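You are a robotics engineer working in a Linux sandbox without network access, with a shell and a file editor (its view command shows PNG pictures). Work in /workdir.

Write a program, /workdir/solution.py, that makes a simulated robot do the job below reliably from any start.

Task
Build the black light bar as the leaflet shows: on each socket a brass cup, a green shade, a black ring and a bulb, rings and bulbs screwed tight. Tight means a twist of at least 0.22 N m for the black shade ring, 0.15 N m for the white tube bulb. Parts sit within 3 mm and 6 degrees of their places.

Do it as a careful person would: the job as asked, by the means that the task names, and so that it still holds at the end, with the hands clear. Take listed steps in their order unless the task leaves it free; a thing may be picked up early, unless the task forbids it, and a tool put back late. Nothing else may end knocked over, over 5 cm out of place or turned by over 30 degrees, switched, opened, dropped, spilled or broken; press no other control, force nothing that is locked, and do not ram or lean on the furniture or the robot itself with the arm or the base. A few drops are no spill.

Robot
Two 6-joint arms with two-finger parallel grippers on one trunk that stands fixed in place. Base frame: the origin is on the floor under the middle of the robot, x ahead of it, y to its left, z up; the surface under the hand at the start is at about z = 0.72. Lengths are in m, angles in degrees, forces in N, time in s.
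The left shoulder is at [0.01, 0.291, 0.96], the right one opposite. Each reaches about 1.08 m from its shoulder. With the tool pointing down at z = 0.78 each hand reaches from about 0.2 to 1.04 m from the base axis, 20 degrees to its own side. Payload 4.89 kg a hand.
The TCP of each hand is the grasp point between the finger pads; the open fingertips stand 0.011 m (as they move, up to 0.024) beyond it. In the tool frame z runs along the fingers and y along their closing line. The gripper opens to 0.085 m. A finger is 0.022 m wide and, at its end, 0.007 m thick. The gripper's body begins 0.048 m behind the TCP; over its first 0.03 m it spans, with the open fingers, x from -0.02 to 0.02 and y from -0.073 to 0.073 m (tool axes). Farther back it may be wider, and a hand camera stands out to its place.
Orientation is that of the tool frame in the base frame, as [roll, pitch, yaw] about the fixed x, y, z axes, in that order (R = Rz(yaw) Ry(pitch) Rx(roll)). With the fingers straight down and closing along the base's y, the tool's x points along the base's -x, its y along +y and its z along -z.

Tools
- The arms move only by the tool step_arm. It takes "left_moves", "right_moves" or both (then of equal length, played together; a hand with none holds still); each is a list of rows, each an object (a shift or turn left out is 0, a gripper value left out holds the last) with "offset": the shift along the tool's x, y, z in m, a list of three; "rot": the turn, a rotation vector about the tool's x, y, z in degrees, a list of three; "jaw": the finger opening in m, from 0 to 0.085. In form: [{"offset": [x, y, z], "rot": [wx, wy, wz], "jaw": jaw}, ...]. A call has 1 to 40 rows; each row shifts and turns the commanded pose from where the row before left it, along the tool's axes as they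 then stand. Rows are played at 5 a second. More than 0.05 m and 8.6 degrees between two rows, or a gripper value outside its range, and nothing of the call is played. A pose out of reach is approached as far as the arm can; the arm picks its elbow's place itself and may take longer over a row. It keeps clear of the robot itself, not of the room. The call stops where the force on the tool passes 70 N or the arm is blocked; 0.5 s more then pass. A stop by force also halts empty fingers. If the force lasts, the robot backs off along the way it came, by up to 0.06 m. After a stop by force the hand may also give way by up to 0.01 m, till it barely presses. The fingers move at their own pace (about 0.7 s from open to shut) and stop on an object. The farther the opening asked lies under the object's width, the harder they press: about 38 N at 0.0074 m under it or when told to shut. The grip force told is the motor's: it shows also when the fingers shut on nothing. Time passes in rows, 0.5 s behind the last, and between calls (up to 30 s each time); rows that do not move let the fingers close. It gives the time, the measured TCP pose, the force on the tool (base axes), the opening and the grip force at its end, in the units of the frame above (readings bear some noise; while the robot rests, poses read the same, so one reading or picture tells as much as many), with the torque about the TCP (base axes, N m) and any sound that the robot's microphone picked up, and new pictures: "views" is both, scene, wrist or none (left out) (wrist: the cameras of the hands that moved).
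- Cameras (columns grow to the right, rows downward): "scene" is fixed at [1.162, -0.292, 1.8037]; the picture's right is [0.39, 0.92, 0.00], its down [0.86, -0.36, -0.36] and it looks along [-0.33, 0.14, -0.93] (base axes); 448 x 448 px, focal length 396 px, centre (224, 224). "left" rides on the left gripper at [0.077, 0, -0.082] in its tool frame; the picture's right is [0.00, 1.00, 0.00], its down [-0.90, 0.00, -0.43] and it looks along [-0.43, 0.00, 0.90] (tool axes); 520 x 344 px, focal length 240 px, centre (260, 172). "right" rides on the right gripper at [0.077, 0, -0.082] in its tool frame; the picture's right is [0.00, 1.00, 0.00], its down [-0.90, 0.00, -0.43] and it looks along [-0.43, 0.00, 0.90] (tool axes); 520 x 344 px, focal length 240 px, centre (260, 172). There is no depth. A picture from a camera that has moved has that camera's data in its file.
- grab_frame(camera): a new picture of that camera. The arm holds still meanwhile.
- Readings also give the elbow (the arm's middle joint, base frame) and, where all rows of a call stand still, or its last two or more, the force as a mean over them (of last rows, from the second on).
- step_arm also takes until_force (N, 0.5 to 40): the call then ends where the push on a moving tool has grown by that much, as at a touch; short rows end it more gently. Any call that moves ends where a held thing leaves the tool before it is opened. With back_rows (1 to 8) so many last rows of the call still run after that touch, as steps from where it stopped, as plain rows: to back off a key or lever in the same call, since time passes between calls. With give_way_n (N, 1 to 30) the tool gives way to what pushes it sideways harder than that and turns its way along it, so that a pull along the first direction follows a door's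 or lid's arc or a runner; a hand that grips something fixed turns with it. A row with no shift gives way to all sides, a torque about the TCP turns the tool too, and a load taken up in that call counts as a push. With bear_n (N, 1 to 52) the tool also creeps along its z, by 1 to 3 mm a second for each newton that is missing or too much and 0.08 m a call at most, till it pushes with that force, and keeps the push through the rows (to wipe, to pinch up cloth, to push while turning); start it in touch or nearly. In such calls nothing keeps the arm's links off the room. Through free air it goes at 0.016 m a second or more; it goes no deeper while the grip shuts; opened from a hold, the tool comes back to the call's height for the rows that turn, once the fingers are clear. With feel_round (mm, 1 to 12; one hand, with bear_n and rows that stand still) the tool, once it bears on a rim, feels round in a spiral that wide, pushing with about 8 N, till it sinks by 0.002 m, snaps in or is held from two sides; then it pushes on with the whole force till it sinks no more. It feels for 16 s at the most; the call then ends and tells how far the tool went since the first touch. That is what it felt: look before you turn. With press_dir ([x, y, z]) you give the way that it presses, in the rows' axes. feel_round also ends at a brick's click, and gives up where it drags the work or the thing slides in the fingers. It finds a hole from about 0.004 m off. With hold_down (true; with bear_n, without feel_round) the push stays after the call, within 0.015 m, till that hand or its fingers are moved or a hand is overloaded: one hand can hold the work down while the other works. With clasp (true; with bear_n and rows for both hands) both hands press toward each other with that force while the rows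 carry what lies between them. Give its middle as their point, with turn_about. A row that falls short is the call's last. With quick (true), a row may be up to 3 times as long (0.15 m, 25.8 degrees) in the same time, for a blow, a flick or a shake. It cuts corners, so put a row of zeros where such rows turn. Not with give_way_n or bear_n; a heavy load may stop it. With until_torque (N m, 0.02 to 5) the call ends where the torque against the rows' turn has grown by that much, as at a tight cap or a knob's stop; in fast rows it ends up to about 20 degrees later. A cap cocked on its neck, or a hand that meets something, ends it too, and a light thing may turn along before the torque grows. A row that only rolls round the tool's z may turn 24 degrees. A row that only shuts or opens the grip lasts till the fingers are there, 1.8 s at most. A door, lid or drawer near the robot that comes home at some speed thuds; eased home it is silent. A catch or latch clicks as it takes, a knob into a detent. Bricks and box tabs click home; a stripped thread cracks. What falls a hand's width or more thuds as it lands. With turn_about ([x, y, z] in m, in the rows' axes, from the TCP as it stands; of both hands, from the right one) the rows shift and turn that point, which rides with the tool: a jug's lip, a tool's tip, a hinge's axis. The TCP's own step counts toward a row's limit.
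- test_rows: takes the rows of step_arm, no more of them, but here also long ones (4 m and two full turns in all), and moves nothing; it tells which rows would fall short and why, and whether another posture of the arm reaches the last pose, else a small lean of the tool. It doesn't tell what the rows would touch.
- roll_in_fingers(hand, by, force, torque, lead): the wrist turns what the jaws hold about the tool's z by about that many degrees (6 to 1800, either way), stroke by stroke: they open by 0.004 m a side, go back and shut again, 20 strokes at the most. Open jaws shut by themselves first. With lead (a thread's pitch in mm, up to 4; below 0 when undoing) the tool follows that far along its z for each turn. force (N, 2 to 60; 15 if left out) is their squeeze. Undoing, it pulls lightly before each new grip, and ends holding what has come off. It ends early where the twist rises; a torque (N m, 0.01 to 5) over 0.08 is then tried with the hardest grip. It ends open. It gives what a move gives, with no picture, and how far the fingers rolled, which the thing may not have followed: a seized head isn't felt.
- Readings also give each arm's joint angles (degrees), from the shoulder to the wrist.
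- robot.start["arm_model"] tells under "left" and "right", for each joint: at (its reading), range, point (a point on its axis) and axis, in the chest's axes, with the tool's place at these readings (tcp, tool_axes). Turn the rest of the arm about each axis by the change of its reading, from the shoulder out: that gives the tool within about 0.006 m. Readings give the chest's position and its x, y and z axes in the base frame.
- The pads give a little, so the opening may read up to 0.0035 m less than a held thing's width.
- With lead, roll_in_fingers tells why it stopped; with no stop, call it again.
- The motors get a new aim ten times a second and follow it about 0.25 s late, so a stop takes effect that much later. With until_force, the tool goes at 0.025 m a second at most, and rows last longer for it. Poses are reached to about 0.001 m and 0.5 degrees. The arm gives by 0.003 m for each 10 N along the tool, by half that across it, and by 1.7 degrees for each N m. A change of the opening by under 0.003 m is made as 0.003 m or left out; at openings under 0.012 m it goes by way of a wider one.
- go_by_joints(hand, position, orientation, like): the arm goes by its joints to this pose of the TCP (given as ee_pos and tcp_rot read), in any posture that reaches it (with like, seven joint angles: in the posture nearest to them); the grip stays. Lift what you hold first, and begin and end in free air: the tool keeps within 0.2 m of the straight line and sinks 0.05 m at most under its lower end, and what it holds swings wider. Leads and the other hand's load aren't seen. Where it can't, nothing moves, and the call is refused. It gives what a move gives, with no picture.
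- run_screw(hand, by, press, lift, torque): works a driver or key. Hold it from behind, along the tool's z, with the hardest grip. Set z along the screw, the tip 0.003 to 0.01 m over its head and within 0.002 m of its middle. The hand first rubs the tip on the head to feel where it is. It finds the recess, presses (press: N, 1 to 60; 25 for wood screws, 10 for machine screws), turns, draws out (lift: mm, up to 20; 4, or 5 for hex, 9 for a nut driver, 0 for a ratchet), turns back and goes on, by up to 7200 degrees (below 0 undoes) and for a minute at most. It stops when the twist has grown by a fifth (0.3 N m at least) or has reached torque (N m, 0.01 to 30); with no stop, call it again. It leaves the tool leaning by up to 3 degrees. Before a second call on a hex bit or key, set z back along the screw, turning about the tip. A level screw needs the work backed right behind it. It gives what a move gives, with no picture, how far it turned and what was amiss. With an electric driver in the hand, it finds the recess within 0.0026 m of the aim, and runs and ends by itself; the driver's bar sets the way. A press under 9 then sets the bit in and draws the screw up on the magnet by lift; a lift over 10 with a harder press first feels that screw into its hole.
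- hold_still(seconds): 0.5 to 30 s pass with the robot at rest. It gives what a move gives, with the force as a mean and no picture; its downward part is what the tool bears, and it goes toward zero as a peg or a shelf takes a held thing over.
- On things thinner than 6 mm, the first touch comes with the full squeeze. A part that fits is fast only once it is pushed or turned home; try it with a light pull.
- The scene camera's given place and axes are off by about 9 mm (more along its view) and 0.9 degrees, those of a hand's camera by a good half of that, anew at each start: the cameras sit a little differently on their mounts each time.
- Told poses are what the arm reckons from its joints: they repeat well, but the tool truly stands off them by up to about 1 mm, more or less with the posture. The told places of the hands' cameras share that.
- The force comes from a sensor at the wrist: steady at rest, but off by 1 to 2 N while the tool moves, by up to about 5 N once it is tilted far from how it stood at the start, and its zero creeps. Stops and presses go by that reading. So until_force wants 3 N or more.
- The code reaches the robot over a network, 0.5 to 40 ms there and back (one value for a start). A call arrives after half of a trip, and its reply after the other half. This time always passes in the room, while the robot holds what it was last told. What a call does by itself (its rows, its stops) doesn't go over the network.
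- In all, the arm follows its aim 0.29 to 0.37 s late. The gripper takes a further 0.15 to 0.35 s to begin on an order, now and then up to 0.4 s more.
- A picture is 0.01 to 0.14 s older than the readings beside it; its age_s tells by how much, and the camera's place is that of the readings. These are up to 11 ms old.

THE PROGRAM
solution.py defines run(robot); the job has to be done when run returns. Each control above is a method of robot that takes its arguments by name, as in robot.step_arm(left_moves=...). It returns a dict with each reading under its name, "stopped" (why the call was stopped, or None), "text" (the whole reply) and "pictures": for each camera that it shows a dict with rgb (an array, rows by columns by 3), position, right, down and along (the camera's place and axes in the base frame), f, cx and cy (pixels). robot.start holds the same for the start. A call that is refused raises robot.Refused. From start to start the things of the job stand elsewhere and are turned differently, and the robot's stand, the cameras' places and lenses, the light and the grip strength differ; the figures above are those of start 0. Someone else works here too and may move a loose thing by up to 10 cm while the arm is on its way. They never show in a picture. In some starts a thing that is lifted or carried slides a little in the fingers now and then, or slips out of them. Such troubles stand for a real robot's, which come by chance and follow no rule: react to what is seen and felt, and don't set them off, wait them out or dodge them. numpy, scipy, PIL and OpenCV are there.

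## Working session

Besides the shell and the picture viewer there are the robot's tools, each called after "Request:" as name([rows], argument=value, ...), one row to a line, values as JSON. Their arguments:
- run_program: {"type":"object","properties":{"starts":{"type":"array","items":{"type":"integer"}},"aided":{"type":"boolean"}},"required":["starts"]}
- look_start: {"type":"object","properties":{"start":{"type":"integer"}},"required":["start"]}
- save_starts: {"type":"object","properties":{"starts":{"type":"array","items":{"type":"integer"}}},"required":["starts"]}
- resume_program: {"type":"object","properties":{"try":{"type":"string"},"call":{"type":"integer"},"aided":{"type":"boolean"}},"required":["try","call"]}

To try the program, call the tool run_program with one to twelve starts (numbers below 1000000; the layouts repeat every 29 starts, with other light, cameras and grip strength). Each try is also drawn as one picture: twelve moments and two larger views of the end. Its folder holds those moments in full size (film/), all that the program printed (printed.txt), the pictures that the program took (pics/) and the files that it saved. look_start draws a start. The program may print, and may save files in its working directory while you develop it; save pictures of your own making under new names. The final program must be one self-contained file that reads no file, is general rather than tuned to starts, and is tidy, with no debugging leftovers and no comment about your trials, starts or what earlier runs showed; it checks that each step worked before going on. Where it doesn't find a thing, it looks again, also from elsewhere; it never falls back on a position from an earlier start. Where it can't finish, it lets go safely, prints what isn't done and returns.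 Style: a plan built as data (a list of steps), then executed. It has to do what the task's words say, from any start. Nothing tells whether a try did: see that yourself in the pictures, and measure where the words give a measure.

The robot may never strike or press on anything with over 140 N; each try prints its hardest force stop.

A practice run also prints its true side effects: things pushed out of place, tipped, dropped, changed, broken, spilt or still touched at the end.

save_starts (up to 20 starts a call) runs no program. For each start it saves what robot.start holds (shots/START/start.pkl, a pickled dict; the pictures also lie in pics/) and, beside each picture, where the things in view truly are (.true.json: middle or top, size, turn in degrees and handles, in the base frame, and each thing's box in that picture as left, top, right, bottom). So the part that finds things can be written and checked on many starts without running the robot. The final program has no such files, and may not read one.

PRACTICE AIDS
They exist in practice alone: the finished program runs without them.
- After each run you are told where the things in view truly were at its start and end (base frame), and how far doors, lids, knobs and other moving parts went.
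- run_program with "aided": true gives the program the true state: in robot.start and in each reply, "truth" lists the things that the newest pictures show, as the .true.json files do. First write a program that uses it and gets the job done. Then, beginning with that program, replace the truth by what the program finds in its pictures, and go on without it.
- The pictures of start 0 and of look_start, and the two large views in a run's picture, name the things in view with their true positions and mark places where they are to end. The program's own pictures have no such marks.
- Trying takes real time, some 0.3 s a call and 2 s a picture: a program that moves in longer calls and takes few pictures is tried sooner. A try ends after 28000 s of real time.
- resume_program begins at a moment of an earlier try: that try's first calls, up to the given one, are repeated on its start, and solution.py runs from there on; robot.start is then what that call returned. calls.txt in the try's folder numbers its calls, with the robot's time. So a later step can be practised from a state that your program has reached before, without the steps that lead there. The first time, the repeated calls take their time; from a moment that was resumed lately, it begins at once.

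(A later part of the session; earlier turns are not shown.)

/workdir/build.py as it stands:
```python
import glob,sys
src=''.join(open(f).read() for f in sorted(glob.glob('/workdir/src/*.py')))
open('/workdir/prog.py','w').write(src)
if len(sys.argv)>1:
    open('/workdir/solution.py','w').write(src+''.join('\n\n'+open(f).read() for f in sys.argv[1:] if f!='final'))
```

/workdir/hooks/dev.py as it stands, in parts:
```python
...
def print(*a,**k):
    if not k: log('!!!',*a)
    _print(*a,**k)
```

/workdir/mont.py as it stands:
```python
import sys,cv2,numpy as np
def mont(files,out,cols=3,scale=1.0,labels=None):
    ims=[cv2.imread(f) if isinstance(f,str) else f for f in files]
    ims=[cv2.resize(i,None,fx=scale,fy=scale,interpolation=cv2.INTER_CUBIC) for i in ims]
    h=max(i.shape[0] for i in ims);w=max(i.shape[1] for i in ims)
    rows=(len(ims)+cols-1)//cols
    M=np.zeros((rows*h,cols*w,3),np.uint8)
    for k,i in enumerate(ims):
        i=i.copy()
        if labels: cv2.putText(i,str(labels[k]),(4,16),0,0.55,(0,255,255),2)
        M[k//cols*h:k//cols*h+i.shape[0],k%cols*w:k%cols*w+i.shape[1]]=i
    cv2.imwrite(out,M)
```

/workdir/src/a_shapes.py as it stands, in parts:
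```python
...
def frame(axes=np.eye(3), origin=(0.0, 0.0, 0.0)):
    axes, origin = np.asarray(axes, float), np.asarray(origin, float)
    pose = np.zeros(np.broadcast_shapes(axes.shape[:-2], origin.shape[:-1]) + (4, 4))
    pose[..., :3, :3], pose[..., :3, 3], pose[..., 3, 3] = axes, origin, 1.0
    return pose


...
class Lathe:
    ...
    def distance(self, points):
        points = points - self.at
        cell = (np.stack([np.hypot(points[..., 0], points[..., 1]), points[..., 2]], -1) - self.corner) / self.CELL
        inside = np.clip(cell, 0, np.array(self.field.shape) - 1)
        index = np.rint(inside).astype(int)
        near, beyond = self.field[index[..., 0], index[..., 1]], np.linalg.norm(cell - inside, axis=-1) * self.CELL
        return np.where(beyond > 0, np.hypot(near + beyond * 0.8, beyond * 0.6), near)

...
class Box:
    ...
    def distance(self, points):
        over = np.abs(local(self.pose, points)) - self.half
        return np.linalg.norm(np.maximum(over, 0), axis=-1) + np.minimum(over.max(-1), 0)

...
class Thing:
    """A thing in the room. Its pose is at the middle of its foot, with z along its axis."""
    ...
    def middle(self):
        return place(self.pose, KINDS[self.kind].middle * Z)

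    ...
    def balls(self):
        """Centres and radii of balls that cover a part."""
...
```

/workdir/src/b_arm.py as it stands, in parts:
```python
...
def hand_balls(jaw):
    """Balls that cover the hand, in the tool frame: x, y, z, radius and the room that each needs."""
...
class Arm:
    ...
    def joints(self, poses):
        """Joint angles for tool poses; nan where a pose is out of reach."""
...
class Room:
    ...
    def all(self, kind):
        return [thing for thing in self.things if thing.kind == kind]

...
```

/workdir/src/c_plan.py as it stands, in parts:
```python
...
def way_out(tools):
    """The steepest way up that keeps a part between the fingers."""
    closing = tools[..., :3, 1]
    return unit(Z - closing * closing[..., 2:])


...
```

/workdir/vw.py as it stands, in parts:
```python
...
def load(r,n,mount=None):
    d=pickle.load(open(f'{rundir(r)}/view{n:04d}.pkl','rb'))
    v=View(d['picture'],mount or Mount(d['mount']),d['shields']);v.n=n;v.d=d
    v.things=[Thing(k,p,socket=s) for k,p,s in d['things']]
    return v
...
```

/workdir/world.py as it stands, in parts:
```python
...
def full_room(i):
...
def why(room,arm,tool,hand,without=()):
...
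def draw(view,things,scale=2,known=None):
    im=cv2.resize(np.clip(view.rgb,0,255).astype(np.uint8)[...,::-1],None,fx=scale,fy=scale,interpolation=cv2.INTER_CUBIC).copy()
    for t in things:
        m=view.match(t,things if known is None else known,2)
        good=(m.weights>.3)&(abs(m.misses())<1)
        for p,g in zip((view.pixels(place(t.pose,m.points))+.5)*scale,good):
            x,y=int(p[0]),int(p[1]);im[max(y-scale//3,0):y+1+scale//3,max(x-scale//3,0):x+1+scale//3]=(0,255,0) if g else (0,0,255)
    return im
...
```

Request:
run_program(starts=[29,36,37,39,30,32,35,43,51,54,57,46], aided=true)

```text
start 29: the program ran to its end; ended at 486 s after 129 calls; force stops 0; side effects: none; picture: runs/024_start29/film.png
truly, at the start (base frame, m): brass socket cup middle [0.673, -0.494, 0.733], turned 114.0 degrees; green enamel shade middle [0.749, -0.262, 0.742], turned 91.0 degrees; brass socket cup middle [0.813, -0.388, 0.733], turned 60.0 degrees; green enamel shade middle [0.767, -0.106, 0.742], turned 93.0 degrees; brass socket cup middle [0.952, -0.549, 0.733], turned -45.0 degrees; green enamel shade middle [0.752, 0.041, 0.742], turned 89.0 degrees; black shade ring middle [0.806, -0.475, 0.728], turned -180.0 degrees; white tube bulb middle [0.763, 0.265, 0.742], turned 69.0 degrees; black shade ring middle [0.724, -0.391, 0.728], turned -107.0 degrees; white tube bulb middle [1.011, -0.039, 0.742], turned -67.0 degrees; black shade ring middle [0.978, -0.413, 0.728], turned -145.0 degrees; white tube bulb middle [0.976, 0.317, 0.742], turned -59.0 degrees; leaflet middle [0.546, -0.063, 0.853], turned 82.0 degrees; bulb block middle [0.83, 0.19, 0.732], turned 90.0 degrees
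truly, at the end (base frame, m): brass socket cup middle [0.899, -0.111, 0.758], turned -151.0 degrees; green enamel shade middle [0.749, -0.262, 0.742], turned 91.0 degrees; brass socket cup middle [0.899, -0.26, 0.758], turned 74.0 degrees; green enamel shade middle [0.767, -0.106, 0.742], turned 93.0 degrees; brass socket cup middle [0.899, 0.039, 0.758], turned 56.0 degrees; green enamel shade middle [0.752, 0.041, 0.742], turned 89.0 degrees; black shade ring middle [0.806, -0.475, 0.728], turned -180.0 degrees; white tube bulb middle [0.763, 0.265, 0.742], turned 69.0 degrees; black shade ring middle [0.724, -0.391, 0.728], turned -107.0 degrees; white tube bulb middle [1.011, -0.039, 0.742], turned -67.0 degrees; black shade ring middle [0.978, -0.413, 0.728], turned -145.0 degrees; white tube bulb middle [0.976, 0.317, 0.742], turned -59.0 degrees
Trouble with 'move the parts that the shades would shut in': the fingers met something on the way down to the bulb.
Trouble with 'move the parts that the shades would shut in': the fingers met something on the way down to the bulb.
Trouble with 'move the parts that the shades would shut in': the fingers met something on the way down to the bulb.
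Trouble with 'move the parts that the shades would shut in': the fingers met something on the way down to the bulb.
Trouble with 'move the parts that the shades would shut in': the fingers met something on the way down to the bulb.
Not done: move the parts that the shades would shut in; put on the first shade; put on the second shade; put on the third shade; put on the first ring; screw the first ring tight; put on the second ring; screw the second ring tight; put on the third ring; screw the third ring tight; put on the first bulb; screw the first bulb tight; put on the second bulb; screw the second bulb tight; put on the third bulb; screw the third bulb tight; move the hands clear.

start 36: the program ran to its end; ended at 1736 s after 549 calls; force stops 0; side effects: none; picture: runs/024_start36/film.png
truly, at the start (base frame, m): brass socket cup middle [0.566, -0.514, 0.733], turned -9.0 degrees; green enamel shade middle [0.698, -0.387, 0.742], turned 90.0 degrees; brass socket cup middle [0.839, -0.377, 0.733], turned -82.0 degrees; green enamel shade middle [0.751, -0.165, 0.742], turned 79.0 degrees; brass socket cup middle [1.025, -0.54, 0.733], turned -156.0 degrees; green enamel shade middle [0.73, 0.03, 0.742], turned -9.0 degrees; black shade ring middle [0.929, -0.519, 0.728], turned 76.0 degrees; white tube bulb middle [1.003, -0.029, 0.742], turned 150.0 degrees; black shade ring middle [0.68, -0.533, 0.728], turned 67.0 degrees; white tube bulb middle [0.83, 0.19, 0.775], turned 90.0 degrees; black shade ring middle [0.926, -0.42, 0.728], turned 13.0 degrees; white tube bulb middle [0.902, 0.318, 0.742], turned 177.0 degrees; leaflet middle [0.518, -0.094, 0.853], turned 91.0 degrees; bulb block middle [0.83, 0.19, 0.732], turned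 90.0 degrees
truly, at the end (base frame, m): brass socket cup middle [0.899, 0.04, 0.758], turned 76.0 degrees; green enamel shade middle [0.698, -0.387, 0.742], turned 90.0 degrees; brass socket cup middle [0.829, -0.385, 0.733], turned -80.0 degrees; green enamel shade middle [0.751, -0.165, 0.742], turned 79.0 degrees; brass socket cup middle [1.025, -0.54, 0.733], turned -156.0 degrees; green enamel shade middle [0.73, 0.03, 0.742], turned -9.0 degrees; black shade ring middle [0.929, -0.519, 0.728], turned 76.0 degrees; white tube bulb middle [1.003, -0.029, 0.742], turned 150.0 degrees; black shade ring middle [0.68, -0.533, 0.728], turned 67.0 degrees; white tube bulb middle [0.83, 0.19, 0.775], turned 90.0 degrees; black shade ring middle [0.926, -0.42, 0.728], turned 13.0 degrees; white tube bulb middle [0.902, 0.318, 0.742], turned 177.0 degrees
Trouble with 'make sure of every part': a ring is not where it was thought to be.
Trouble with 'make sure of every part': a ring is not where it was thought to be.
Trouble with 'make sure of every part': a ring is not where it was thought to be.
Trouble with 'put on the second cup': no cup got to its socket.
Trouble with 'put on the second cup': no cup got to its socket.
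Trouble with 'put on the second cup': the fingers found 40 mm where the cup should be.
Trouble with 'put on the second cup': no cup got to its socket.
Trouble with 'put on the second cup': no cup got to its socket.
Not done: put on the second cup; put on the third cup; move the parts that the shades would shut in; put on the first shade; put on the second shade; put on the third shade; put on the first ring; screw the first ring tight; put on the second ring; screw the second ring tight; put on the third ring; screw the third ring tight; put on the first bulb; screw the first bulb tight; put on the second bulb; screw the second bulb tight; put on the third bulb; screw the third bulb tight; move the hands clear.

start 37: the program ran to its end; ended at 1603 s after 345 calls; force stops 0; side effects: none; picture: runs/024_start37/film.png
truly, at the start (base frame, m): brass socket cup middle [0.764, -0.414, 0.733], turned 25.0 degrees; green enamel shade middle [0.766, -0.269, 0.742], turned 88.0 degrees; brass socket cup middle [0.969, -0.416, 0.733], turned 172.0 degrees; green enamel shade middle [0.764, -0.114, 0.742], turned 89.0 degrees; brass socket cup middle [1.007, -0.171, 0.733], turned 69.0 degrees; green enamel shade middle [0.77, 0.03, 0.742], turned 89.0 degrees; black shade ring middle [0.857, -0.508, 0.728], turned 16.0 degrees; white tube bulb middle [0.612, 0.215, 0.742], turned -161.0 degrees; black shade ring middle [0.599, -0.379, 0.728], turned -84.0 degrees; white tube bulb middle [0.933, 0.295, 0.742], turned 51.0 degrees; black shade ring middle [1.003, -0.289, 0.728], turned 19.0 degrees; white tube bulb middle [0.783, 0.285, 0.742], turned -95.0 degrees; leaflet middle [0.557, -0.094, 0.853], turned 95.0 degrees; bulb block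 middle [0.83, 0.19, 0.732], turned 90.0 degrees; walnut cup peg middle [0.716, 0.46, 0.759], turned 90.0 degrees; walnut cup peg middle [0.764, 0.46, 0.759], turned 90.0 degrees
truly, at the end (base frame, m): brass socket cup middle [0.898, -0.26, 0.758], turned 36.0 degrees; green enamel shade middle [0.899, -0.111, 0.793], turned 92.0 degrees; green enamel shade middle [0.898, -0.259, 0.793], turned 82.0 degrees; brass socket cup middle [0.901, 0.04, 0.758], turned 80.0 degrees; green enamel shade middle [0.9, 0.041, 0.793], turned 143.0 degrees; black shade ring middle [0.901, 0.04, 0.782], turned 118.0 degrees; white tube bulb middle [0.898, -0.26, 0.824], turned 104.0 degrees; black shade ring middle [0.9, -0.11, 0.782], turned -141.0 degrees; white tube bulb middle [0.9, -0.11, 0.824], turned 121.0 degrees; black shade ring middle [0.898, -0.26, 0.782], turned -14.0 degrees; white tube bulb middle [0.901, 0.04, 0.824], turned 118.0 degrees
The light bar is built.

start 39: the program ran to its end; ended at 859 s after 241 calls; force stops 0; side effects: none; picture: runs/024_start39/film.png
truly, at the start (base frame, m): brass socket cup middle [0.727, -0.386, 0.733], turned 133.0 degrees; green enamel shade middle [0.739, -0.268, 0.742], turned 90.0 degrees; brass socket cup middle [0.972, -0.542, 0.733], turned 87.0 degrees; green enamel shade middle [0.713, -0.122, 0.742], turned 88.0 degrees; brass socket cup middle [0.815, -0.526, 0.733], turned -26.0 degrees; green enamel shade middle [0.76, 0.049, 0.742], turned 103.0 degrees; black shade ring middle [0.562, -0.49, 0.728], turned 23.0 degrees; white tube bulb middle [0.932, 0.274, 0.742], turned 98.0 degrees; black shade ring middle [0.951, -0.394, 0.728], turned 101.0 degrees; white tube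 bulb middle [1.007, 0.033, 0.742], turned -171.0 degrees; black shade ring middle [1.005, -0.11, 0.728], turned -62.0 degrees; white tube bulb middle [0.704, 0.245, 0.742], turned -103.0 degrees; leaflet middle [0.519, -0.107, 0.853], turned 90.0 degrees; bulb block middle [0.83, 0.19, 0.732], turned 90.0 degrees; black light bar middle [0.9, -0.11, 0.757], turned 90.0 degrees; walnut cup peg middle [0.716, 0.46, 0.759], turned 90.0 degrees
truly, at the end (base frame, m): brass socket cup middle [0.901, -0.26, 0.758], turned 165.0 degrees; green enamel shade middle [0.903, -0.11, 0.793], turned 85.0 degrees; green enamel shade middle [0.905, 0.039, 0.793], turned 150.0 degrees; green enamel shade middle [0.901, -0.26, 0.793], turned 83.0 degrees; black shade ring middle [0.905, 0.04, 0.782], turned 92.0 degrees; white tube bulb middle [0.932, 0.274, 0.742], turned 98.0 degrees; black shade ring middle [0.951, -0.394, 0.728], turned 101.0 degrees; white tube bulb middle [0.748, 0.333, 0.742], turned 54.0 degrees; black shade ring middle [0.85, -0.385, 0.728], turned -87.0 degrees; white tube bulb middle [0.704, 0.245, 0.742], turned -103.0 degrees
Trouble with 'screw the first ring tight': the ring still stands 9 mm too high.
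Trouble with 'screw the first ring tight': screwing the ring stopped: the jaws are shut, and hold nothing.
Trouble with 'screw the first ring tight': screwing the ring stopped: the jaws are shut, and hold nothing.
Trouble with 'screw the first ring tight': screwing the ring stopped: the jaws are shut, and hold nothing.
Trouble with 'screw the first ring tight': screwing the ring stopped: the jaws are shut, and hold nothing.
Not done: screw the first ring tight; put on the second ring; screw the second ring tight; put on the third ring; screw the third ring tight; put on the first bulb; screw the first bulb tight; put on the second bulb; screw the second bulb tight; put on the third bulb; screw the third bulb tight; move the hands clear.

start 30: the program ran to its end; ended at 1426 s after 313 calls; force stops 0; side effects: none; picture: runs/024_start30/film.png
truly, at the start (base frame, m): brass socket cup middle [0.708, -0.495, 0.733], turned 101.0 degrees; green enamel shade middle [0.689, -0.364, 0.742], turned 92.0 degrees; brass socket cup middle [0.662, -0.586, 0.733], turned -97.0 degrees; green enamel shade middle [0.691, -0.198, 0.742], turned 89.0 degrees; brass socket cup middle [0.954, -0.267, 0.733], turned -38.0 degrees; green enamel shade middle [0.687, -0.047, 0.742], turned 82.0 degrees; black shade ring middle [0.925, -0.527, 0.728], turned -121.0 degrees; white tube bulb middle [0.965, -0.082, 0.742], turned -49.0 degrees; black shade ring middle [0.796, -0.597, 0.728], turned -57.0 degrees; white tube bulb middle [0.764, 0.078, 0.775], turned 94.0 degrees; black shade ring middle [0.95, -0.402, 0.728], turned 175.0 degrees; white tube bulb middle [0.688, 0.188, 0.742], turned 128.0 degrees; leaflet middle [0.496, -0.154, 0.853],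 turned 92.0 degrees; bulb block middle [0.764, 0.078, 0.732], turned 94.0 degrees; walnut cup peg middle [0.666, 0.36, 0.759], turned 90.0 degrees; walnut cup peg middle [0.714, 0.36, 0.759], turned 90.0 degrees
truly, at the end (base frame, m): green enamel shade middle [0.848, -0.06, 0.793], turned 113.0 degrees; brass socket cup middle [0.847, -0.209, 0.758], turned -33.0 degrees; green enamel shade middle [0.847, -0.21, 0.793], turned 89.0 degrees; brass socket cup middle [0.849, -0.359, 0.758], turned -52.0 degrees; green enamel shade middle [0.847, -0.359, 0.793], turned 56.0 degrees; black shade ring middle [0.848, -0.209, 0.782], turned -116.0 degrees; white tube bulb middle [0.848, -0.359, 0.823], turned 174.0 degrees; black shade ring middle [0.848, -0.359, 0.782], turned -12.0 degrees; white tube bulb middle [0.848, -0.209, 0.824], turned 61.0 degrees; black shade ring middle [0.847, -0.059, 0.782], turned 11.0 degrees; white tube bulb middle [0.847, -0.059, 0.824], turned 115.0 degrees; leaflet middle [0.496, -0.154, 0.853], turned 92.0 degrees; walnut cup peg middle [0.666, 0.36, 0.759], turned 90.0 degrees
The light bar is built.

start 32: the program ran to its end; ended at 1551 s after 338 calls; force stops 0; side effects: none; picture: runs/024_start32/film.png
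truly, at the start (base frame, m): brass socket cup middle [0.698, -0.383, 0.733], turned 91.0 degrees; green enamel shade middle [0.71, -0.267, 0.742], turned -6.0 degrees; brass socket cup middle [0.89, -0.4, 0.733], turned 99.0 degrees; green enamel shade middle [0.663, -0.109, 0.742], turned 94.0 degrees; brass socket cup middle [0.568, -0.415, 0.733], turned -105.0 degrees; green enamel shade middle [0.699, 0.038, 0.742], turned 90.0 degrees; black shade ring middle [0.918, -0.505, 0.728], turned -72.0 degrees; white tube bulb middle [0.923, 0.294, 0.742], turned 81.0 degrees; black shade ring middle [0.7, -0.497, 0.728], turned -4.0 degrees; white tube bulb middle [0.807, 0.164, 0.775], turned 95.0 degrees; black shade ring middle [0.787, -0.438, 0.728], turned 156.0 degrees; white tube bulb middle [0.759, 0.333, 0.742], turned 152.0 degrees; leaflet middle [0.468, -0.152, 0.853], turned 90.0 degrees; bulb block middle [0.807, 0.164, 0.732], turned 95.0 degrees
truly, at the end (base frame, m): brass socket cup middle [0.847, 0.039, 0.758], turned 97.0 degrees; green enamel shade middle [0.845, -0.26, 0.793], turned -1.0 degrees; green enamel shade middle [0.846, -0.111, 0.793], turned 85.0 degrees; brass socket cup middle [0.846, -0.26, 0.758], turned -109.0 degrees; green enamel shade middle [0.846, 0.04, 0.793], turned 84.0 degrees; black shade ring middle [0.847, 0.04, 0.782], turned 12.0 degrees; white tube bulb middle [0.846, -0.26, 0.824], turned 123.0 degrees; black shade ring middle [0.847, -0.11, 0.782], turned 76.0 degrees; white tube bulb middle [0.847, -0.11, 0.824], turned 88.0 degrees; black shade ring middle [0.846, -0.26, 0.782], turned -180.0 degrees; white tube bulb middle [0.847, 0.04, 0.824], turned 137.0 degrees; leaflet middle [0.468, -0.152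, 0.853], turned 90.0 degrees
Trouble with 'put on the third shade': the fingers found 0 mm where the shade should be.
The light bar is built.

start 35: the program ran to its end; ended at 297 s after 67 calls; force stops 0; side effects: none; picture: runs/024_start35/film.png
truly, at the start (base frame, m): brass socket cup middle [0.579, 0.45, 0.733], turned -20.0 degrees; green enamel shade middle [0.66, 0.272, 0.742], turned -90.0 degrees; brass socket cup middle [0.45, 0.407, 0.733], turned -23.0 degrees; green enamel shade middle [0.691, 0.128, 0.742], turned -89.0 degrees; brass socket cup middle [0.414, 0.529, 0.733], turned 177.0 degrees; green enamel shade middle [0.657, -0.031, 0.742], turned -163.0 degrees; black shade ring middle [0.581, 0.542, 0.728], turned 57.0 degrees; white tube bulb middle [0.398, 0.025, 0.742], turned 63.0 degrees; black shade ring middle [0.812, 0.357, 0.728], turned 88.0 degrees; white tube bulb middle [0.505, -0.3, 0.742], turned 113.0 degrees; black shade ring middle [0.78, 0.445, 0.728], turned -100.0 degrees; white tube bulb middle [0.395, -0.098, 0.742], turned 8.0 degrees; bulb block middle [0.57, -0.19, 0.732], turned -90.0 degrees; black light bar middle [0.5, 0.11, 0.757], turned -90.0 degrees; leaflet middle [0.87, 0.043, 0.853], turned -90.0 degrees
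truly, at the end (base frame, m): brass socket cup middle [0.579, 0.45, 0.733], turned -20.0 degrees; green enamel shade middle [0.66, 0.272, 0.742], turned -90.0 degrees; brass socket cup middle [0.45, 0.407, 0.733], turned -23.0 degrees; green enamel shade middle [0.691, 0.128, 0.742], turned -89.0 degrees; brass socket cup middle [0.414, 0.529, 0.733], turned 177.0 degrees; green enamel shade middle [0.657, -0.031, 0.742], turned -163.0 degrees; black shade ring middle [0.581, 0.542, 0.728], turned 57.0 degrees; white tube bulb middle [0.398, 0.025, 0.742], turned 63.0 degrees; black shade ring middle [0.812, 0.357, 0.728], turned 88.0 degrees; white tube bulb middle [0.505, -0.3, 0.742], turned 113.0 degrees; black shade ring middle [0.78, 0.445, 0.728], turned -100.0 degrees; white tube bulb middle [0.395, -0.098, 0.742], turned 8.0 degrees; short notched divider middle [0.485, -0.435, 0.748], turned -90.0 degrees; short notched divider middle [0.485, -0.475, 0.748], turned -90.0 degrees; long plain divider middle [0.485, -0.515, 0.748], turned -90.0 degrees; long notched divider middle [0.485, -0.555, 0.748], turned -90.0 degrees
Trouble with 'calibrate the cameras': the left arm stopped: stopped in row 25 (left hand): the arm was blocked (forearm on something outside); the commanded pose is now the measured one.
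Trouble with 'calibrate the cameras': the left arm stopped: stopped in row 25 (left hand): the arm was blocked (forearm on something outside); the commanded pose is now the measured one.
Trouble with 'calibrate the cameras': the left arm stopped: stopped in row 25 (left hand): the arm was blocked (forearm on something outside); the commanded pose is now the measured one.
Trouble with 'calibrate the cameras': the left arm stopped: stopped in row 25 (left hand): the arm was blocked; the commanded pose is now the measured one.
Trouble with 'calibrate the cameras': the left arm stopped: stopped in row 25 (left hand): the arm was blocked (forearm on something outside); the commanded pose is now the measured one.
Not done: calibrate the cameras; make sure of every part; put on the first cup; put on the second cup; put on the third cup; move the parts that the shades would shut in; put on the first shade; put on the second shade; put on the third shade; put on the first ring; screw the first ring tight; put on the second ring; screw the second ring tight; put on the third ring; screw the third ring tight; put on the first bulb; screw the first bulb tight; put on the second bulb; screw the second bulb tight; put on the third bulb; screw the third bulb tight; move the hands clear.

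start 43: the program ran to its end; ended at 1407 s after 366 calls; force stops 0; side effects: none; picture: runs/024_start43/film.png
truly, at the start (base frame, m): brass socket cup middle [0.685, -0.433, 0.733], turned 81.0 degrees; green enamel shade middle [0.634, -0.272, 0.742], turned 95.0 degrees; brass socket cup middle [0.844, -0.528, 0.733], turned -136.0 degrees; green enamel shade middle [0.657, -0.114, 0.742], turned 101.0 degrees; brass socket cup middle [0.878, -0.41, 0.733], turned 157.0 degrees; green enamel shade middle [0.649, 0.05, 0.742], turned 92.0 degrees; black shade ring middle [0.548, -0.522, 0.728], turned 114.0 degrees; white tube bulb middle [0.552, 0.253, 0.742], turned 97.0 degrees; black shade ring middle [0.77, -0.432, 0.728], turned -103.0 degrees; white tube bulb middle [0.892, 0.192, 0.742], turned 140.0 degrees; black shade ring middle [0.897, -0.19, 0.728], turned -3.0 degrees; white tube bulb middle [0.705, 0.331, 0.742], turned 77.0 degrees; leaflet middle [0.438, -0.092, 0.853], turned 94.0 degrees; bulb block middle [0.73, 0.19, 0.732], turned 90.0 degrees; black light bar middle [0.8, -0.11, 0.757], turned 90.0 degrees
truly, at the end (base frame, m): brass socket cup middle [0.8, 0.039, 0.758], turned 117.0 degrees; green enamel shade middle [0.799, -0.11, 0.793], turned 111.0 degrees; brass socket cup middle [0.798, -0.26, 0.758], turned 144.0 degrees; green enamel shade middle [0.797, -0.259, 0.793], turned 71.0 degrees; green enamel shade middle [0.8, 0.039, 0.793], turned 82.0 degrees; black shade ring middle [0.798, -0.26, 0.782], turned -176.0 degrees; white tube bulb middle [0.552, 0.253, 0.742], turned 97.0 degrees; black shade ring middle [0.799, -0.11, 0.782], turned -77.0 degrees; white tube bulb middle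 [0.892, 0.192, 0.742], turned 140.0 degrees; black shade ring middle [0.897, -0.19, 0.728], turned -3.0 degrees; white tube bulb middle [0.705, 0.331, 0.742], turned 77.0 degrees; walnut cup peg middle [0.616, 0.46, 0.759], turned 90.0 degrees; walnut cup peg middle [0.616, 0.515, 0.759], turned 90.0 degrees; walnut cup peg middle [0.616, 0.57, 0.759], turned 90.0 degrees; walnut cup peg middle [0.664, 0.46, 0.759], turned 90.0 degrees; walnut cup peg middle [0.664, 0.515, 0.759], turned 90.0 degrees
Trouble with 'make sure of every part': a ring is not where it was thought to be.
Trouble with 'make sure of every part': a ring is not where it was thought to be.
Trouble with 'make sure of every part': a ring is not where it was thought to be.
Trouble with 'make sure of every part': a ring is not where it was thought to be.
Trouble with 'put on the third ring': no ring can be reached.
Trouble with 'put on the third ring': no ring can be reached.
Trouble with 'put on the third ring': a ring is not where it was thought to be.
Trouble with 'put on the third ring': a ring is not where it was thought to be.
Trouble with 'put on the third ring': no ring can be reached.
Not done: put on the third ring; screw the third ring tight; put on the first bulb; screw the first bulb tight; put on the second bulb; screw the second bulb tight; put on the third bulb; screw the third bulb tight; move the hands clear.

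start 51: the program ran to its end; ended at 584 s after 151 calls; force stops 0; side effects: none; picture: runs/024_start51/film.png
truly, at the start (base frame, m): brass socket cup middle [0.633, -0.495, 0.733], turned -80.0 degrees; green enamel shade middle [0.745, -0.364, 0.742], turned 103.0 degrees; brass socket cup middle [1.007, -0.388, 0.733], turned -93.0 degrees; green enamel shade middle [0.708, -0.202, 0.742], turned 91.0 degrees; brass socket cup middle [0.979, -0.494, 0.733], turned -27.0 degrees; green enamel shade middle [0.707, -0.023, 0.742], turned -90.0 degrees; black shade ring middle [0.751, -0.537, 0.728], turned 0.0 degrees; white tube bulb middle [0.877, 0.215, 0.742], turned 120.0 degrees; black shade ring middle [0.864, -0.486, 0.728], turned -4.0 degrees; white tube bulb middle [0.687, 0.188, 0.742], turned -113.0 degrees; black shade ring middle [1.005, -0.656, 0.728], turned -117.0 degrees; white tube bulb middle [0.999, -0.197, 0.742], turned 28.0 degrees; leaflet middle [0.524, -0.215, 0.853], turned 91.0 degrees; bulb block middle [0.83, 0.09, 0.732], turned 90.0 degrees; black light bar middle [0.9, -0.21, 0.757], turned 90.0 degrees; walnut cup peg middle [0.716, 0.36, 0.759], turned 90.0 degrees
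truly, at the end (base frame, m): brass socket cup middle [0.633, -0.495, 0.733], turned -80.0 degrees; green enamel shade middle [0.745, -0.364, 0.742], turned 103.0 degrees; brass socket cup middle [1.04, -0.315, 0.733], turned -89.0 degrees; green enamel shade middle [0.708, -0.202, 0.742], turned 91.0 degrees; brass socket cup middle [0.979, -0.494, 0.733], turned -27.0 degrees; green enamel shade middle [0.707, -0.023, 0.742], turned -90.0 degrees; black shade ring middle [0.751, -0.537, 0.728], turned 0.0 degrees; white tube bulb middle [0.877, 0.215, 0.742], turned 120.0 degrees; black shade ring middle [0.864, -0.486, 0.728], turned -4.0 degrees; white tube bulb middle [0.687, 0.188, 0.742], turned -113.0 degrees; black shade ring middle [1.005, -0.656, 0.728], turned -117.0 degrees; white tube bulb middle [0.999, -0.197, 0.742], turned 28.0 degrees; leaflet middle [0.524, -0.215, 0.853], turned 91.0 degrees; leaflet middle [0.541, 0.73, 0.853], turned 90.0 degrees
Trouble with 'put on the first cup': the fingers found 40 mm where the cup should be.
Trouble with 'put on the first cup': a ring is not where it was thought to be.
Trouble with 'put on the first cup': a ring is not where it was thought to be.
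Trouble with 'put on the first cup': a ring is not where it was thought to be.
Trouble with 'put on the first cup': what looks like a ring lies out of reach.
Not done: put on the first cup; put on the second cup; put on the third cup; move the parts that the shades would shut in; put on the first shade; put on the second shade; put on the third shade; put on the first ring; screw the first ring tight; put on the second ring; screw the second ring tight; put on the third ring; screw the third ring tight; put on the first bulb; screw the first bulb tight; put on the second bulb; screw the second bulb tight; put on the third bulb; screw the third bulb tight; move the hands clear.

start 54: the program ran to its end; ended at 64 s after 19 calls; force stops 0; side effects: none; picture: runs/024_start54/film.png
truly, at the start (base frame, m): brass socket cup middle [0.644, -0.479, 0.733], turned 55.0 degrees; green enamel shade middle [0.68, -0.318, 0.742], turned 84.0 degrees; brass socket cup middle [0.727, -0.436, 0.733], turned -177.0 degrees; green enamel shade middle [0.692, -0.159, 0.742], turned 77.0 degrees; brass socket cup middle [0.955, -0.31, 0.733], turned -154.0 degrees; green enamel shade middle [0.692, 0.016, 0.742], turned 179.0 degrees; black shade ring middle [0.841, -0.563, 0.728], turned 81.0 degrees; white tube bulb middle [0.946, 0.189, 0.742], turned -2.0 degrees; black shade ring middle [0.95, -0.408, 0.728], turned 6.0 degrees; white tube bulb middle [0.96, -0.009, 0.742], turned -105.0 degrees; black shade ring middle [0.838, -0.427, 0.728], turned -150.0 degrees; white tube bulb middle [0.819, 0.268, 0.742], turned 97.0 degrees; leaflet middle [0.482, -0.205, 0.853], turned 88.0 degrees; bulb block middle [0.78, 0.14, 0.732], turned 90.0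 degrees
truly, at the end (base frame, m): brass socket cup middle [0.644, -0.479, 0.733], turned 55.0 degrees; green enamel shade middle [0.68, -0.318, 0.742], turned 84.0 degrees; brass socket cup middle [0.727, -0.436, 0.733], turned -177.0 degrees; green enamel shade middle [0.692, -0.159, 0.742], turned 77.0 degrees; brass socket cup middle [0.955, -0.31, 0.733], turned -154.0 degrees; green enamel shade middle [0.692, 0.016, 0.742], turned 179.0 degrees; black shade ring middle [0.841, -0.563, 0.728], turned 81.0 degrees; white tube bulb middle [0.946, 0.189, 0.742], turned -2.0 degrees; black shade ring middle [0.95, -0.408, 0.728], turned 6.0 degrees; white tube bulb middle [0.96, -0.009, 0.742], turned -105.0 degrees; black shade ring middle [0.838, -0.427, 0.728], turned -150.0 degrees; white tube bulb middle [0.819, 0.268, 0.742], turned 97.0 degrees; leaflet middle [0.482, -0.205, 0.853], turned 88.0 degrees; walnut cup peg middle [0.666, 0.465, 0.759], turned 90.0 degrees; walnut cup peg middle [0.666, 0.41, 0.759], turned 90.0 degrees; walnut cup peg middle [0.666, 0.52, 0.759], turned 90.0 degrees
Trouble with 'find the bar and the parts': the block is nowhere to be seen.
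Trouble with 'find the bar and the parts': the block is nowhere to be seen.
Trouble with 'find the bar and the parts': the block is nowhere to be seen.
Trouble with 'find the bar and the parts': the block is nowhere to be seen.
Trouble with 'find the bar and the parts': the block is nowhere to be seen.
Not done: find the bar and the parts; calibrate the cameras; make sure of every part; put on the first cup; put on the second cup; put on the third cup; move the parts that the shades would shut in; put on the first shade; put on the second shade; put on the third shade; put on the first ring; screw the first ring tight; put on the second ring; screw the second ring tight; put on the third ring; screw the third ring tight; put on the first bulb; screw the first bulb tight; put on the second bulb; screw the second bulb tight; put on the third bulb; screw the third bulb tight; move the hands clear.

start 57: the program ran to its end; ended at 443 s after 115 calls; force stops 0; side effects: none; picture: runs/024_start57/film.png
truly, at the start (base frame, m): brass socket cup middle [0.809, -0.622, 0.733], turned 171.0 degrees; green enamel shade middle [0.707, -0.365, 0.742], turned 90.0 degrees; brass socket cup middle [0.639, -0.482, 0.733], turned -77.0 degrees; green enamel shade middle [0.719, -0.209, 0.742], turned 90.0 degrees; brass socket cup middle [0.975, -0.429, 0.733], turned 94.0 degrees; green enamel shade middle [0.707, -0.055, 0.742], turned 90.0 degrees; black shade ring middle [0.549, -0.565, 0.728], turned -29.0 degrees; white tube bulb middle [0.951, -0.17, 0.742], turned 151.0 degrees; black shade ring middle [0.726, -0.597, 0.728], turned -173.0 degrees; white tube bulb middle [0.756, 0.205, 0.742], turned 76.0 degrees; black shade ring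 middle [0.853, -0.508, 0.728], turned 167.0 degrees; white tube bulb middle [0.603, 0.097, 0.742], turned -25.0 degrees; bulb block middle [0.78, 0.09, 0.732], turned 90.0 degrees; leaflet middle [0.529, -0.19, 0.853], turned 90.0 degrees; black light bar middle [0.85, -0.21, 0.757], turned 90.0 degrees; walnut cup peg middle [0.666, 0.36, 0.759], turned 90.0 degrees
truly, at the end (base frame, m): brass socket cup middle [0.809, -0.622, 0.733], turned 171.0 degrees; green enamel shade middle [0.707, -0.365, 0.742], turned 90.0 degrees; brass socket cup middle [0.639, -0.482, 0.733], turned -77.0 degrees; green enamel shade middle [0.719, -0.209, 0.742], turned 90.0 degrees; brass socket cup middle [0.975, -0.429, 0.733], turned 94.0 degrees; green enamel shade middle [0.707, -0.055, 0.742], turned 90.0 degrees; black shade ring middle [0.549, -0.565, 0.728], turned -29.0 degrees; white tube bulb middle [0.951, -0.17, 0.742], turned 151.0 degrees; black shade ring middle [0.726, -0.597, 0.728], turned -173.0 degrees; white tube bulb middle [0.756, 0.205, 0.742], turned 76.0 degrees; black shade ring middle [0.853, -0.508, 0.728], turned 167.0 degrees; white tube bulb middle [0.603, 0.097, 0.742], turned -25.0 degrees; leaflet middle [0.529, -0.19, 0.853], turned 90.0 degrees; walnut cup peg middle [0.666, 0.415, 0.759], turned 90.0 degrees; walnut cup peg middle [0.666, 0.36, 0.759], turned 90.0 degrees
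Trouble with 'make sure of every part': a ring is not where it was thought to be.
Trouble with 'make sure of every part': a ring is not where it was thought to be.
Trouble with 'make sure of every part': a ring is not where it was thought to be.
Trouble with 'make sure of every part': a ring is not where it was thought to be.
Trouble with 'make sure of every part': a ring is not where it was thought to be.
Not done: make sure of every part; put on the first cup; put on the second cup; put on the third cup; move the parts that the shades would shut in; put on the first shade; put on the second shade; put on the third shade; put on the first ring; screw the first ring tight; put on the second ring; screw the second ring tight; put on the third ring; screw the third ring tight; put on the first bulb; screw the first bulb tight; put on the second bulb; screw the second bulb tight; put on the third bulb; screw the third bulb tight; move the hands clear.

start 46: the program ran to its end; ended at 831 s after 249 calls; force stops 0; side effects: none; picture: runs/024_start46/film.png
truly, at the start (base frame, m): brass socket cup middle [0.976, -0.204, 0.733], turned -120.0 degrees; green enamel shade middle [0.696, -0.261, 0.742], turned 88.0 degrees; brass socket cup middle [0.961, -0.36, 0.733], turned 93.0 degrees; green enamel shade middle [0.695, -0.097, 0.742], turned 92.0 degrees; brass socket cup middle [0.868, -0.436, 0.733], turned -159.0 degrees; green enamel shade middle [0.696, 0.059, 0.742], turned 92.0 degrees; black shade ring middle [0.574, -0.324, 0.728], turned 117.0 degrees; white tube bulb middle [0.864, 0.296, 0.742], turned 53.0 degrees; black shade ring middle [0.696, -0.401, 0.728], turned 63.0 degrees; white tube bulb middle [0.814, 0.177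, 0.775], turned 94.0 degrees; black shade ring middle [0.699, -0.509, 0.728], turned -110.0 degrees; white tube bulb middle [0.705, 0.313, 0.742], turned 67.0 degrees; leaflet middle [0.492, -0.055, 0.853], turned 86.0 degrees; bulb block middle [0.814, 0.177, 0.732], turned 94.0 degrees
truly, at the end (base frame, m): brass socket cup middle [0.849, 0.04, 0.758], turned -82.0 degrees; green enamel shade middle [0.85, -0.26, 0.793], turned 91.0 degrees; brass socket cup middle [0.849, -0.11, 0.758], turned 111.0 degrees; green enamel shade middle [0.85, 0.04, 0.793], turned 104.0 degrees; brass socket cup middle [0.85, -0.26, 0.758], turned -122.0 degrees; green enamel shade middle [0.85, -0.109, 0.793], turned 64.0 degrees; black shade ring middle [0.574, -0.324, 0.728], turned 117.0 degrees; white tube bulb middle [0.864, 0.296, 0.742], turned 53.0 degrees; black shade ring middle [0.696, -0.401, 0.728], turned 63.0 degrees; white tube bulb middle [0.814, 0.177, 0.775], turned 94.0 degrees; black shade ring middle [0.849, -0.126, 0.795], turned -17.0 degrees; white tube bulb middle [0.705, 0.313, 0.742], turned 67.0 degrees; walnut cup peg middle [0.666, 0.46, 0.759], turned 90.0 degrees
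Trouble with 'put on the first shade': the shade slipped out of the left hand.
Trouble with 'screw the first ring tight': the fingers met something on the way down to the ring.
Trouble with 'screw the first ring tight': the fingers met something on the way down to the ring.
Trouble with 'screw the first ring tight': the fingers met something on the way down to the ring.
Trouble with 'screw the first ring tight': the fingers met something on the way down to the ring.
Trouble with 'screw the first ring tight': the fingers met something on the way down to the ring.
Not done: screw the first ring tight; put on the second ring; screw the second ring tight; put on the third ring; screw the third ring tight; put on the first bulb; screw the first bulb tight; put on the second bulb; screw the second bulb tight; put on the third bulb; screw the third bulb tight; move the hands clear.
```

```bash
cd /workdir
grep -c . o1.txt o2.txt; grep '!!!' o1.txt o2.txt; cut -c1-260 runs/024_start29/log.txt | sed -n '1,200p' | grep -v mount | tail -62
```

```text
o1.txt:81
o2.txt:84
o2.txt:    (0, 1, 2) 22s bL2.1/29>2>1[r0] bL3.2/31* !!! no free way for the right arm
o2.txt:    (0, 2, 1) 22s bL2.1/29>2[r0] bL3.2/31* !!! no free way for the right arm
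o2.txt:    (1, 2, 0) 16s bL2.1/29>2[r0] bL3.2/31* !!! no free way for the right arm
o2.txt:    (2, 1, 0) 18s bL2.1/29>2>1[r0] bL3.2/31* !!! no free way for the right arm
[90 304s/421] !!! Trouble with 'move the parts that the shades would shut in': the fingers met something on the way down to the bulb.
[94 321s/426]     bar 0.76 [ 0.8993 -0.1101  0.7569] 89.88
[94 321s/427]     refit shade True 0.85 [ 0.7671 -0.1056  0.742 ] [ 0.1  0.4 -0. ] tilt 0/0
[94 321s/427]     refit shade True 0.80 [ 0.7495 -0.2618  0.742 ] [ 0.5  0.2 -0. ] tilt 0/0
[94 321s/427]     refit shade True 0.76 [0.7523 0.0422 0.742 ] [0.3 1.2 0. ] tilt 0/0
[94 321s/427]     refit bulb True 0.82 [ 1.0099 -0.0401  0.742 ] [-1.1 -1.1  0. ] tilt 93/93
[94 321s/427]     refit bulb True 0.84 [0.7647 0.266  0.742 ] [1.7 1.  0. ] tilt 93/93
[94 321s/428]     refit bulb True 0.74 [0.9766 0.3167 0.742 ] [ 0.6 -0.3 -0. ] tilt 93/93
[94 321s/428]     refit ring True 0.82 [ 0.8052 -0.4743  0.728 ] [-0.8  0.7 -0. ] tilt 0/0
[94 321s/428]     refit ring True 0.80 [ 0.7242 -0.3903  0.728 ] [0.2 0.7 0. ] tilt 0/0
[94 321s/428]     refit ring True 0.75 [ 0.9765 -0.4132  0.728 ] [-1.5 -0.2  0. ] tilt 0/0
[94 321s/428]    stock [('shade', [0.767, -0.106, 0.742]), ('shade', [0.749, -0.262, 0.742]), ('shade', [0.752, 0.042, 0.742]), ('bulb', [1.01, -0.04, 0.742]), ('bulb', [0.765, 0.266, 0.742]), ('bulb', [0.977, 0.317, 0.742]), ('ring', [0.805, -0.474, 0.728]), 
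[94 321s/450]   early bulb [ 1.0099 -0.0401  0.742 ] right cost 5.9 [ 0.632  -0.3798  0.7499]
[97 339s/454]     refit bulb True 0.75 [ 1.01  -0.039  0.742] [-1.  0.  0.] tilt 93/93
[99 345s/456]     step_arm {'until_force': 7} stopped in row 16 (right hand): TOUCH [0.9898, -0.0483, 0.7561] [172.5, -35.4, 33.2] F [1.3, 0.9, -0.4] jaw 0.0612 {}
[99 345s/456] !!! Trouble with 'move the parts that the shades would shut in': the fingers met something on the way down to the bulb.
[103 362s/462]     bar 0.75 [ 0.8992 -0.1103  0.7569] 89.88
[103 362s/462]     refit shade True 0.85 [ 0.7671 -0.1056  0.742 ] [ 0.1  0.4 -0. ] tilt 0/0
[103 362s/462]     refit shade True 0.80 [ 0.7494 -0.2618  0.742 ] [ 0.4  0.2 -0. ] tilt 0/0
[103 362s/463]     refit shade True 0.75 [0.7523 0.0422 0.742 ] [0.3 1.2 0. ] tilt 0/0
[103 362s/463]     refit bulb True 0.82 [ 1.0099 -0.0401  0.742 ] [-1.1 -1.1  0. ] tilt 93/93
[103 362s/463]     refit bulb True 0.82 [0.7648 0.266  0.742 ] [ 1.8  1.  -0. ] tilt 93/93
[103 362s/463]     refit bulb True 0.75 [0.9766 0.3167 0.742 ] [ 0.6 -0.3 -0. ] tilt 93/93
[103 362s/463]     refit ring True 0.83 [ 0.8051 -0.4744  0.728 ] [-0.9  0.6 -0. ] tilt 0/0
[103 362s/463]     refit ring True 0.77 [ 0.7242 -0.3903  0.728 ] [0.2 0.7 0. ] tilt 0/0
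[103 362s/463]     refit ring True 0.75 [ 0.9765 -0.4133  0.728 ] [-1.5 -0.3  0. ] tilt 0/0
[103 362s/463]    stock [('shade', [0.767, -0.106, 0.742]), ('shade', [0.749, -0.262, 0.742]), ('shade', [0.752, 0.042, 0.742]), ('bulb', [1.01, -0.04, 0.742]), ('bulb', [0.765, 0.266, 0.742]), ('bulb', [0.977, 0.317, 0.742]), ('ring', [0.805, -0.474, 0.728]),
[103 362s/475]   early bulb [ 1.0099 -0.0401  0.742 ] right cost 5.9 [ 0.632  -0.3798  0.7499]
[106 380s/479]     refit bulb True 0.72 [ 1.0101 -0.0389  0.742 ] [-0.9  0.1  0. ] tilt 93/93
[108 386s/481]     step_arm {'until_force': 7} stopped in row 16 (right hand): TOUCH [0.9897, -0.0493, 0.7557] [172.5, -35.2, 32.7] F [0.5, -0.2, -0.8] jaw 0.0612 {}
[108 386s/481] !!! Trouble with 'move the parts that the shades would shut in': the fingers met something on the way down to the bulb.
[112 403s/487]     bar 0.74 [ 0.8993 -0.1102  0.7569] 89.89
[112 403s/487]     refit shade True 0.86 [ 0.7671 -0.1056  0.742 ] [ 0.1  0.4 -0. ] tilt 0/0
[112 403s/487]     refit shade True 0.81 [ 0.7494 -0.2618  0.742 ] [ 0.4  0.2 -0. ] tilt 0/0
[112 403s/488]     refit shade True 0.75 [0.7523 0.0422 0.742 ] [0.3 1.2 0. ] tilt 0/0
[112 403s/488]     refit bulb True 0.82 [ 1.0099 -0.0401  0.742 ] [-1.1 -1.1  0. ] tilt 93/93
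[112 403s/488]     refit bulb True 0.82 [0.7647 0.266  0.742 ] [ 1.7  1.  -0. ] tilt 93/93
[112 403s/488]     refit bulb True 0.75 [0.9765 0.3167 0.742 ] [ 0.5 -0.3 -0. ] tilt 93/93
[112 403s/488]     refit ring True 0.80 [ 0.8051 -0.4742  0.728 ] [-0.9  0.8 -0. ] tilt 0/0
[112 403s/488]     refit ring True 0.79 [ 0.7243 -0.3902  0.728 ] [0.3 0.8 0. ] tilt 0/0
[112 403s/488]     refit ring True 0.74 [ 0.9765 -0.4133  0.728 ] [-1.5 -0.3  0. ] tilt 0/0
[112 403s/488]    stock [('shade', [0.767, -0.106, 0.742]), ('shade', [0.749, -0.262, 0.742]), ('shade', [0.752, 0.042, 0.742]), ('bulb', [1.01, -0.04, 0.742]), ('bulb', [0.765, 0.266, 0.742]), ('bulb', [0.977, 0.317, 0.742]), ('ring', [0.805, -0.474, 0.728]),
[112 403s/514]   early bulb [ 1.0099 -0.0401  0.742 ] right cost 5.9 [ 0.632  -0.3798  0.7499]
[115 421s/519]     refit bulb True 0.73 [ 1.0099 -0.0388  0.742 ] [-1.1  0.2  0. ] tilt 93/93
[117 427s/521]     step_arm {'until_force': 7} stopped in row 16 (right hand): TOUCH [0.9891, -0.049, 0.7562] [172.5, -35.3, 33.1] F [1.0, 1.2, 0.3] jaw 0.0612 {}
[117 427s/521] !!! Trouble with 'move the parts that the shades would shut in': the fingers met something on the way down to the bulb.
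[121 444s/527]     bar 0.74 [ 0.8993 -0.1102  0.7569] 89.89
[121 444s/528]     refit shade True 0.87 [ 0.7671 -0.1056  0.742 ] [ 0.1  0.4 -0. ] tilt 0/0
[121 444s/528]     refit shade True 0.80 [ 0.7494 -0.2618  0.742 ] [ 0.4  0.2 -0. ] tilt 0/0
[121 444s/528]     refit shade True 0.74 [0.7523 0.0422 0.742 ] [0.3 1.2 0. ] tilt 0/0
[121 444s/528]     refit bulb True 0.82 [ 1.0099 -0.0401  0.742 ] [-1.1 -1.1  0. ] tilt 93/93
[121 444s/528]     refit bulb True 0.83 [0.7647 0.266  0.742 ] [ 1.7  1.  -0. ] tilt 93/93
[121 444s/528]     refit bulb True 0.74 [0.9766 0.3167 0.742 ] [ 0.6 -0.3 -0. ] tilt 93/93
[121 444s/529]     refit ring True 0.83 [ 0.8052 -0.4744  0.728 ] [-0.8  0.6 -0. ] tilt 0/0
[121 444s/529]     refit ring True 0.78 [ 0.7242 -0.3902  0.728 ] [0.2 0.8 0. ] tilt 0/0
[121 444s/529]     refit ring True 0.75 [ 0.9766 -0.4131  0.728 ] [-1.4 -0.1  0. ] tilt 0/0
[121 444s/529]    stock [('shade', [0.767, -0.106, 0.742]), ('shade', [0.749, -0.262, 0.742]), ('shade', [0.752, 0.042, 0.742]), ('bulb', [1.01, -0.04, 0.742]), ('bulb', [0.765, 0.266, 0.742]), ('bulb', [0.977, 0.317, 0.742]), ('ring', [0.805, -0.474, 0.728]),
[121 444s/544]   early bulb [ 1.0099 -0.0401  0.742 ] right cost 5.9 [ 0.632  -0.3798  0.7499]
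[124 463s/550]     refit bulb True 0.77 [ 1.0098 -0.0391  0.742 ] [-1.2 -0.1  0. ] tilt 93/93
[126 469s/553]     step_arm {'until_force': 7} stopped in row 16 (right hand): TOUCH [0.9888, -0.0483, 0.7561] [172.5, -35.4, 32.9] F [0.5, 0.0, -1.4] jaw 0.0612 {}
[126 469s/553] !!! Trouble with 'move the parts that the shades would shut in': the fingers met something on the way down to the bulb.
[129 486s/561] !!! Not done: move the parts that the shades would shut in; put on the first shade; put on the second shade; put on the third shade; put on the first ring; screw the first ring tight; put on the second ring; screw the second ring tight; put on t
```

```bash
cd /workdir && python3 build.py && cat > t6.py <<'EOF'
from vw import *
v=load('24_29',124);room=full_room(0);room.things=[Thing(**s) for s in v.d['state']]
b=min(room.all('bulb'),key=lambda t:np.linalg.norm(t.middle[:2]-(1.01,-.04)))
tool=frame(Rotation.from_euler('xyz',[172.5,-35.4,32.9],degrees=True).as_matrix(),[0.9888,-0.0483,0.7561])
print('hover',v.d['hands'][1][1][:3,3], 'pick~',v.d['hands'][1][1][:3,3]-.085*way_out(tool))
print(np.linalg.inv(b.pose)@tool)
print(why(room,room.arms[1],tool,hand_balls(.061)))
print(why(room,room.arms[1],tool,hand_balls(.061),(b,)))
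c,r,_=room.arms[1].balls(room.arms[1].joints(tool),hand_balls(.061))
print(np.round(b.distance(c)-r,4)[19:])
mont([draw(v,v.things,2)],'v/a.png',1)
EOF
OMP_NUM_THREADS=1 python3 t6.py; grep -B7 '!!!' o2.txt | grep '^[0-9]' | cut -c1-100
```

```text
hover [ 0.9862 -0.0459  0.8336] pick~ [ 0.9905 -0.0538  0.7491]
[[-0.536  -0.106   0.8375 -0.0152]
 [-0.0665  0.9943  0.0832 -0.0028]
 [-0.8416 -0.0111 -0.54    0.0732]
 [ 0.      0.      0.      1.    ]]
[ 13.  76.  39. 151.  86. 164.] bulb:2:5.6 bar:23:6.9 table:15:10.3
[ 13.  76.  39. 151.  86. 164.] bar:23:6.9 table:15:10.3 leaflet:-14:16.2
[0.1719 0.1925 0.0056 0.0061 0.0056 0.0066 0.0061 0.0081 0.007  0.009  0.0115 0.0181 0.038  0.0351 0.0512 0.0081 0.0081 0.0081 0.0091 0.0086 0.0106 0.009  0.0115 0.013  0.0195 0.0396 0.0357 0.0519
 0.0452 0.0722 0.1045 0.1379 0.0735 0.0843]
28 13s cR0.4/7>0 cR0.9/14>1 cR0.4/7>2 sR0.0/0>0 sR0.0/0>1 sR0.0/0>2 rR0.6/0>0[r0] rR0.6/0>1[r0] rR0.
```

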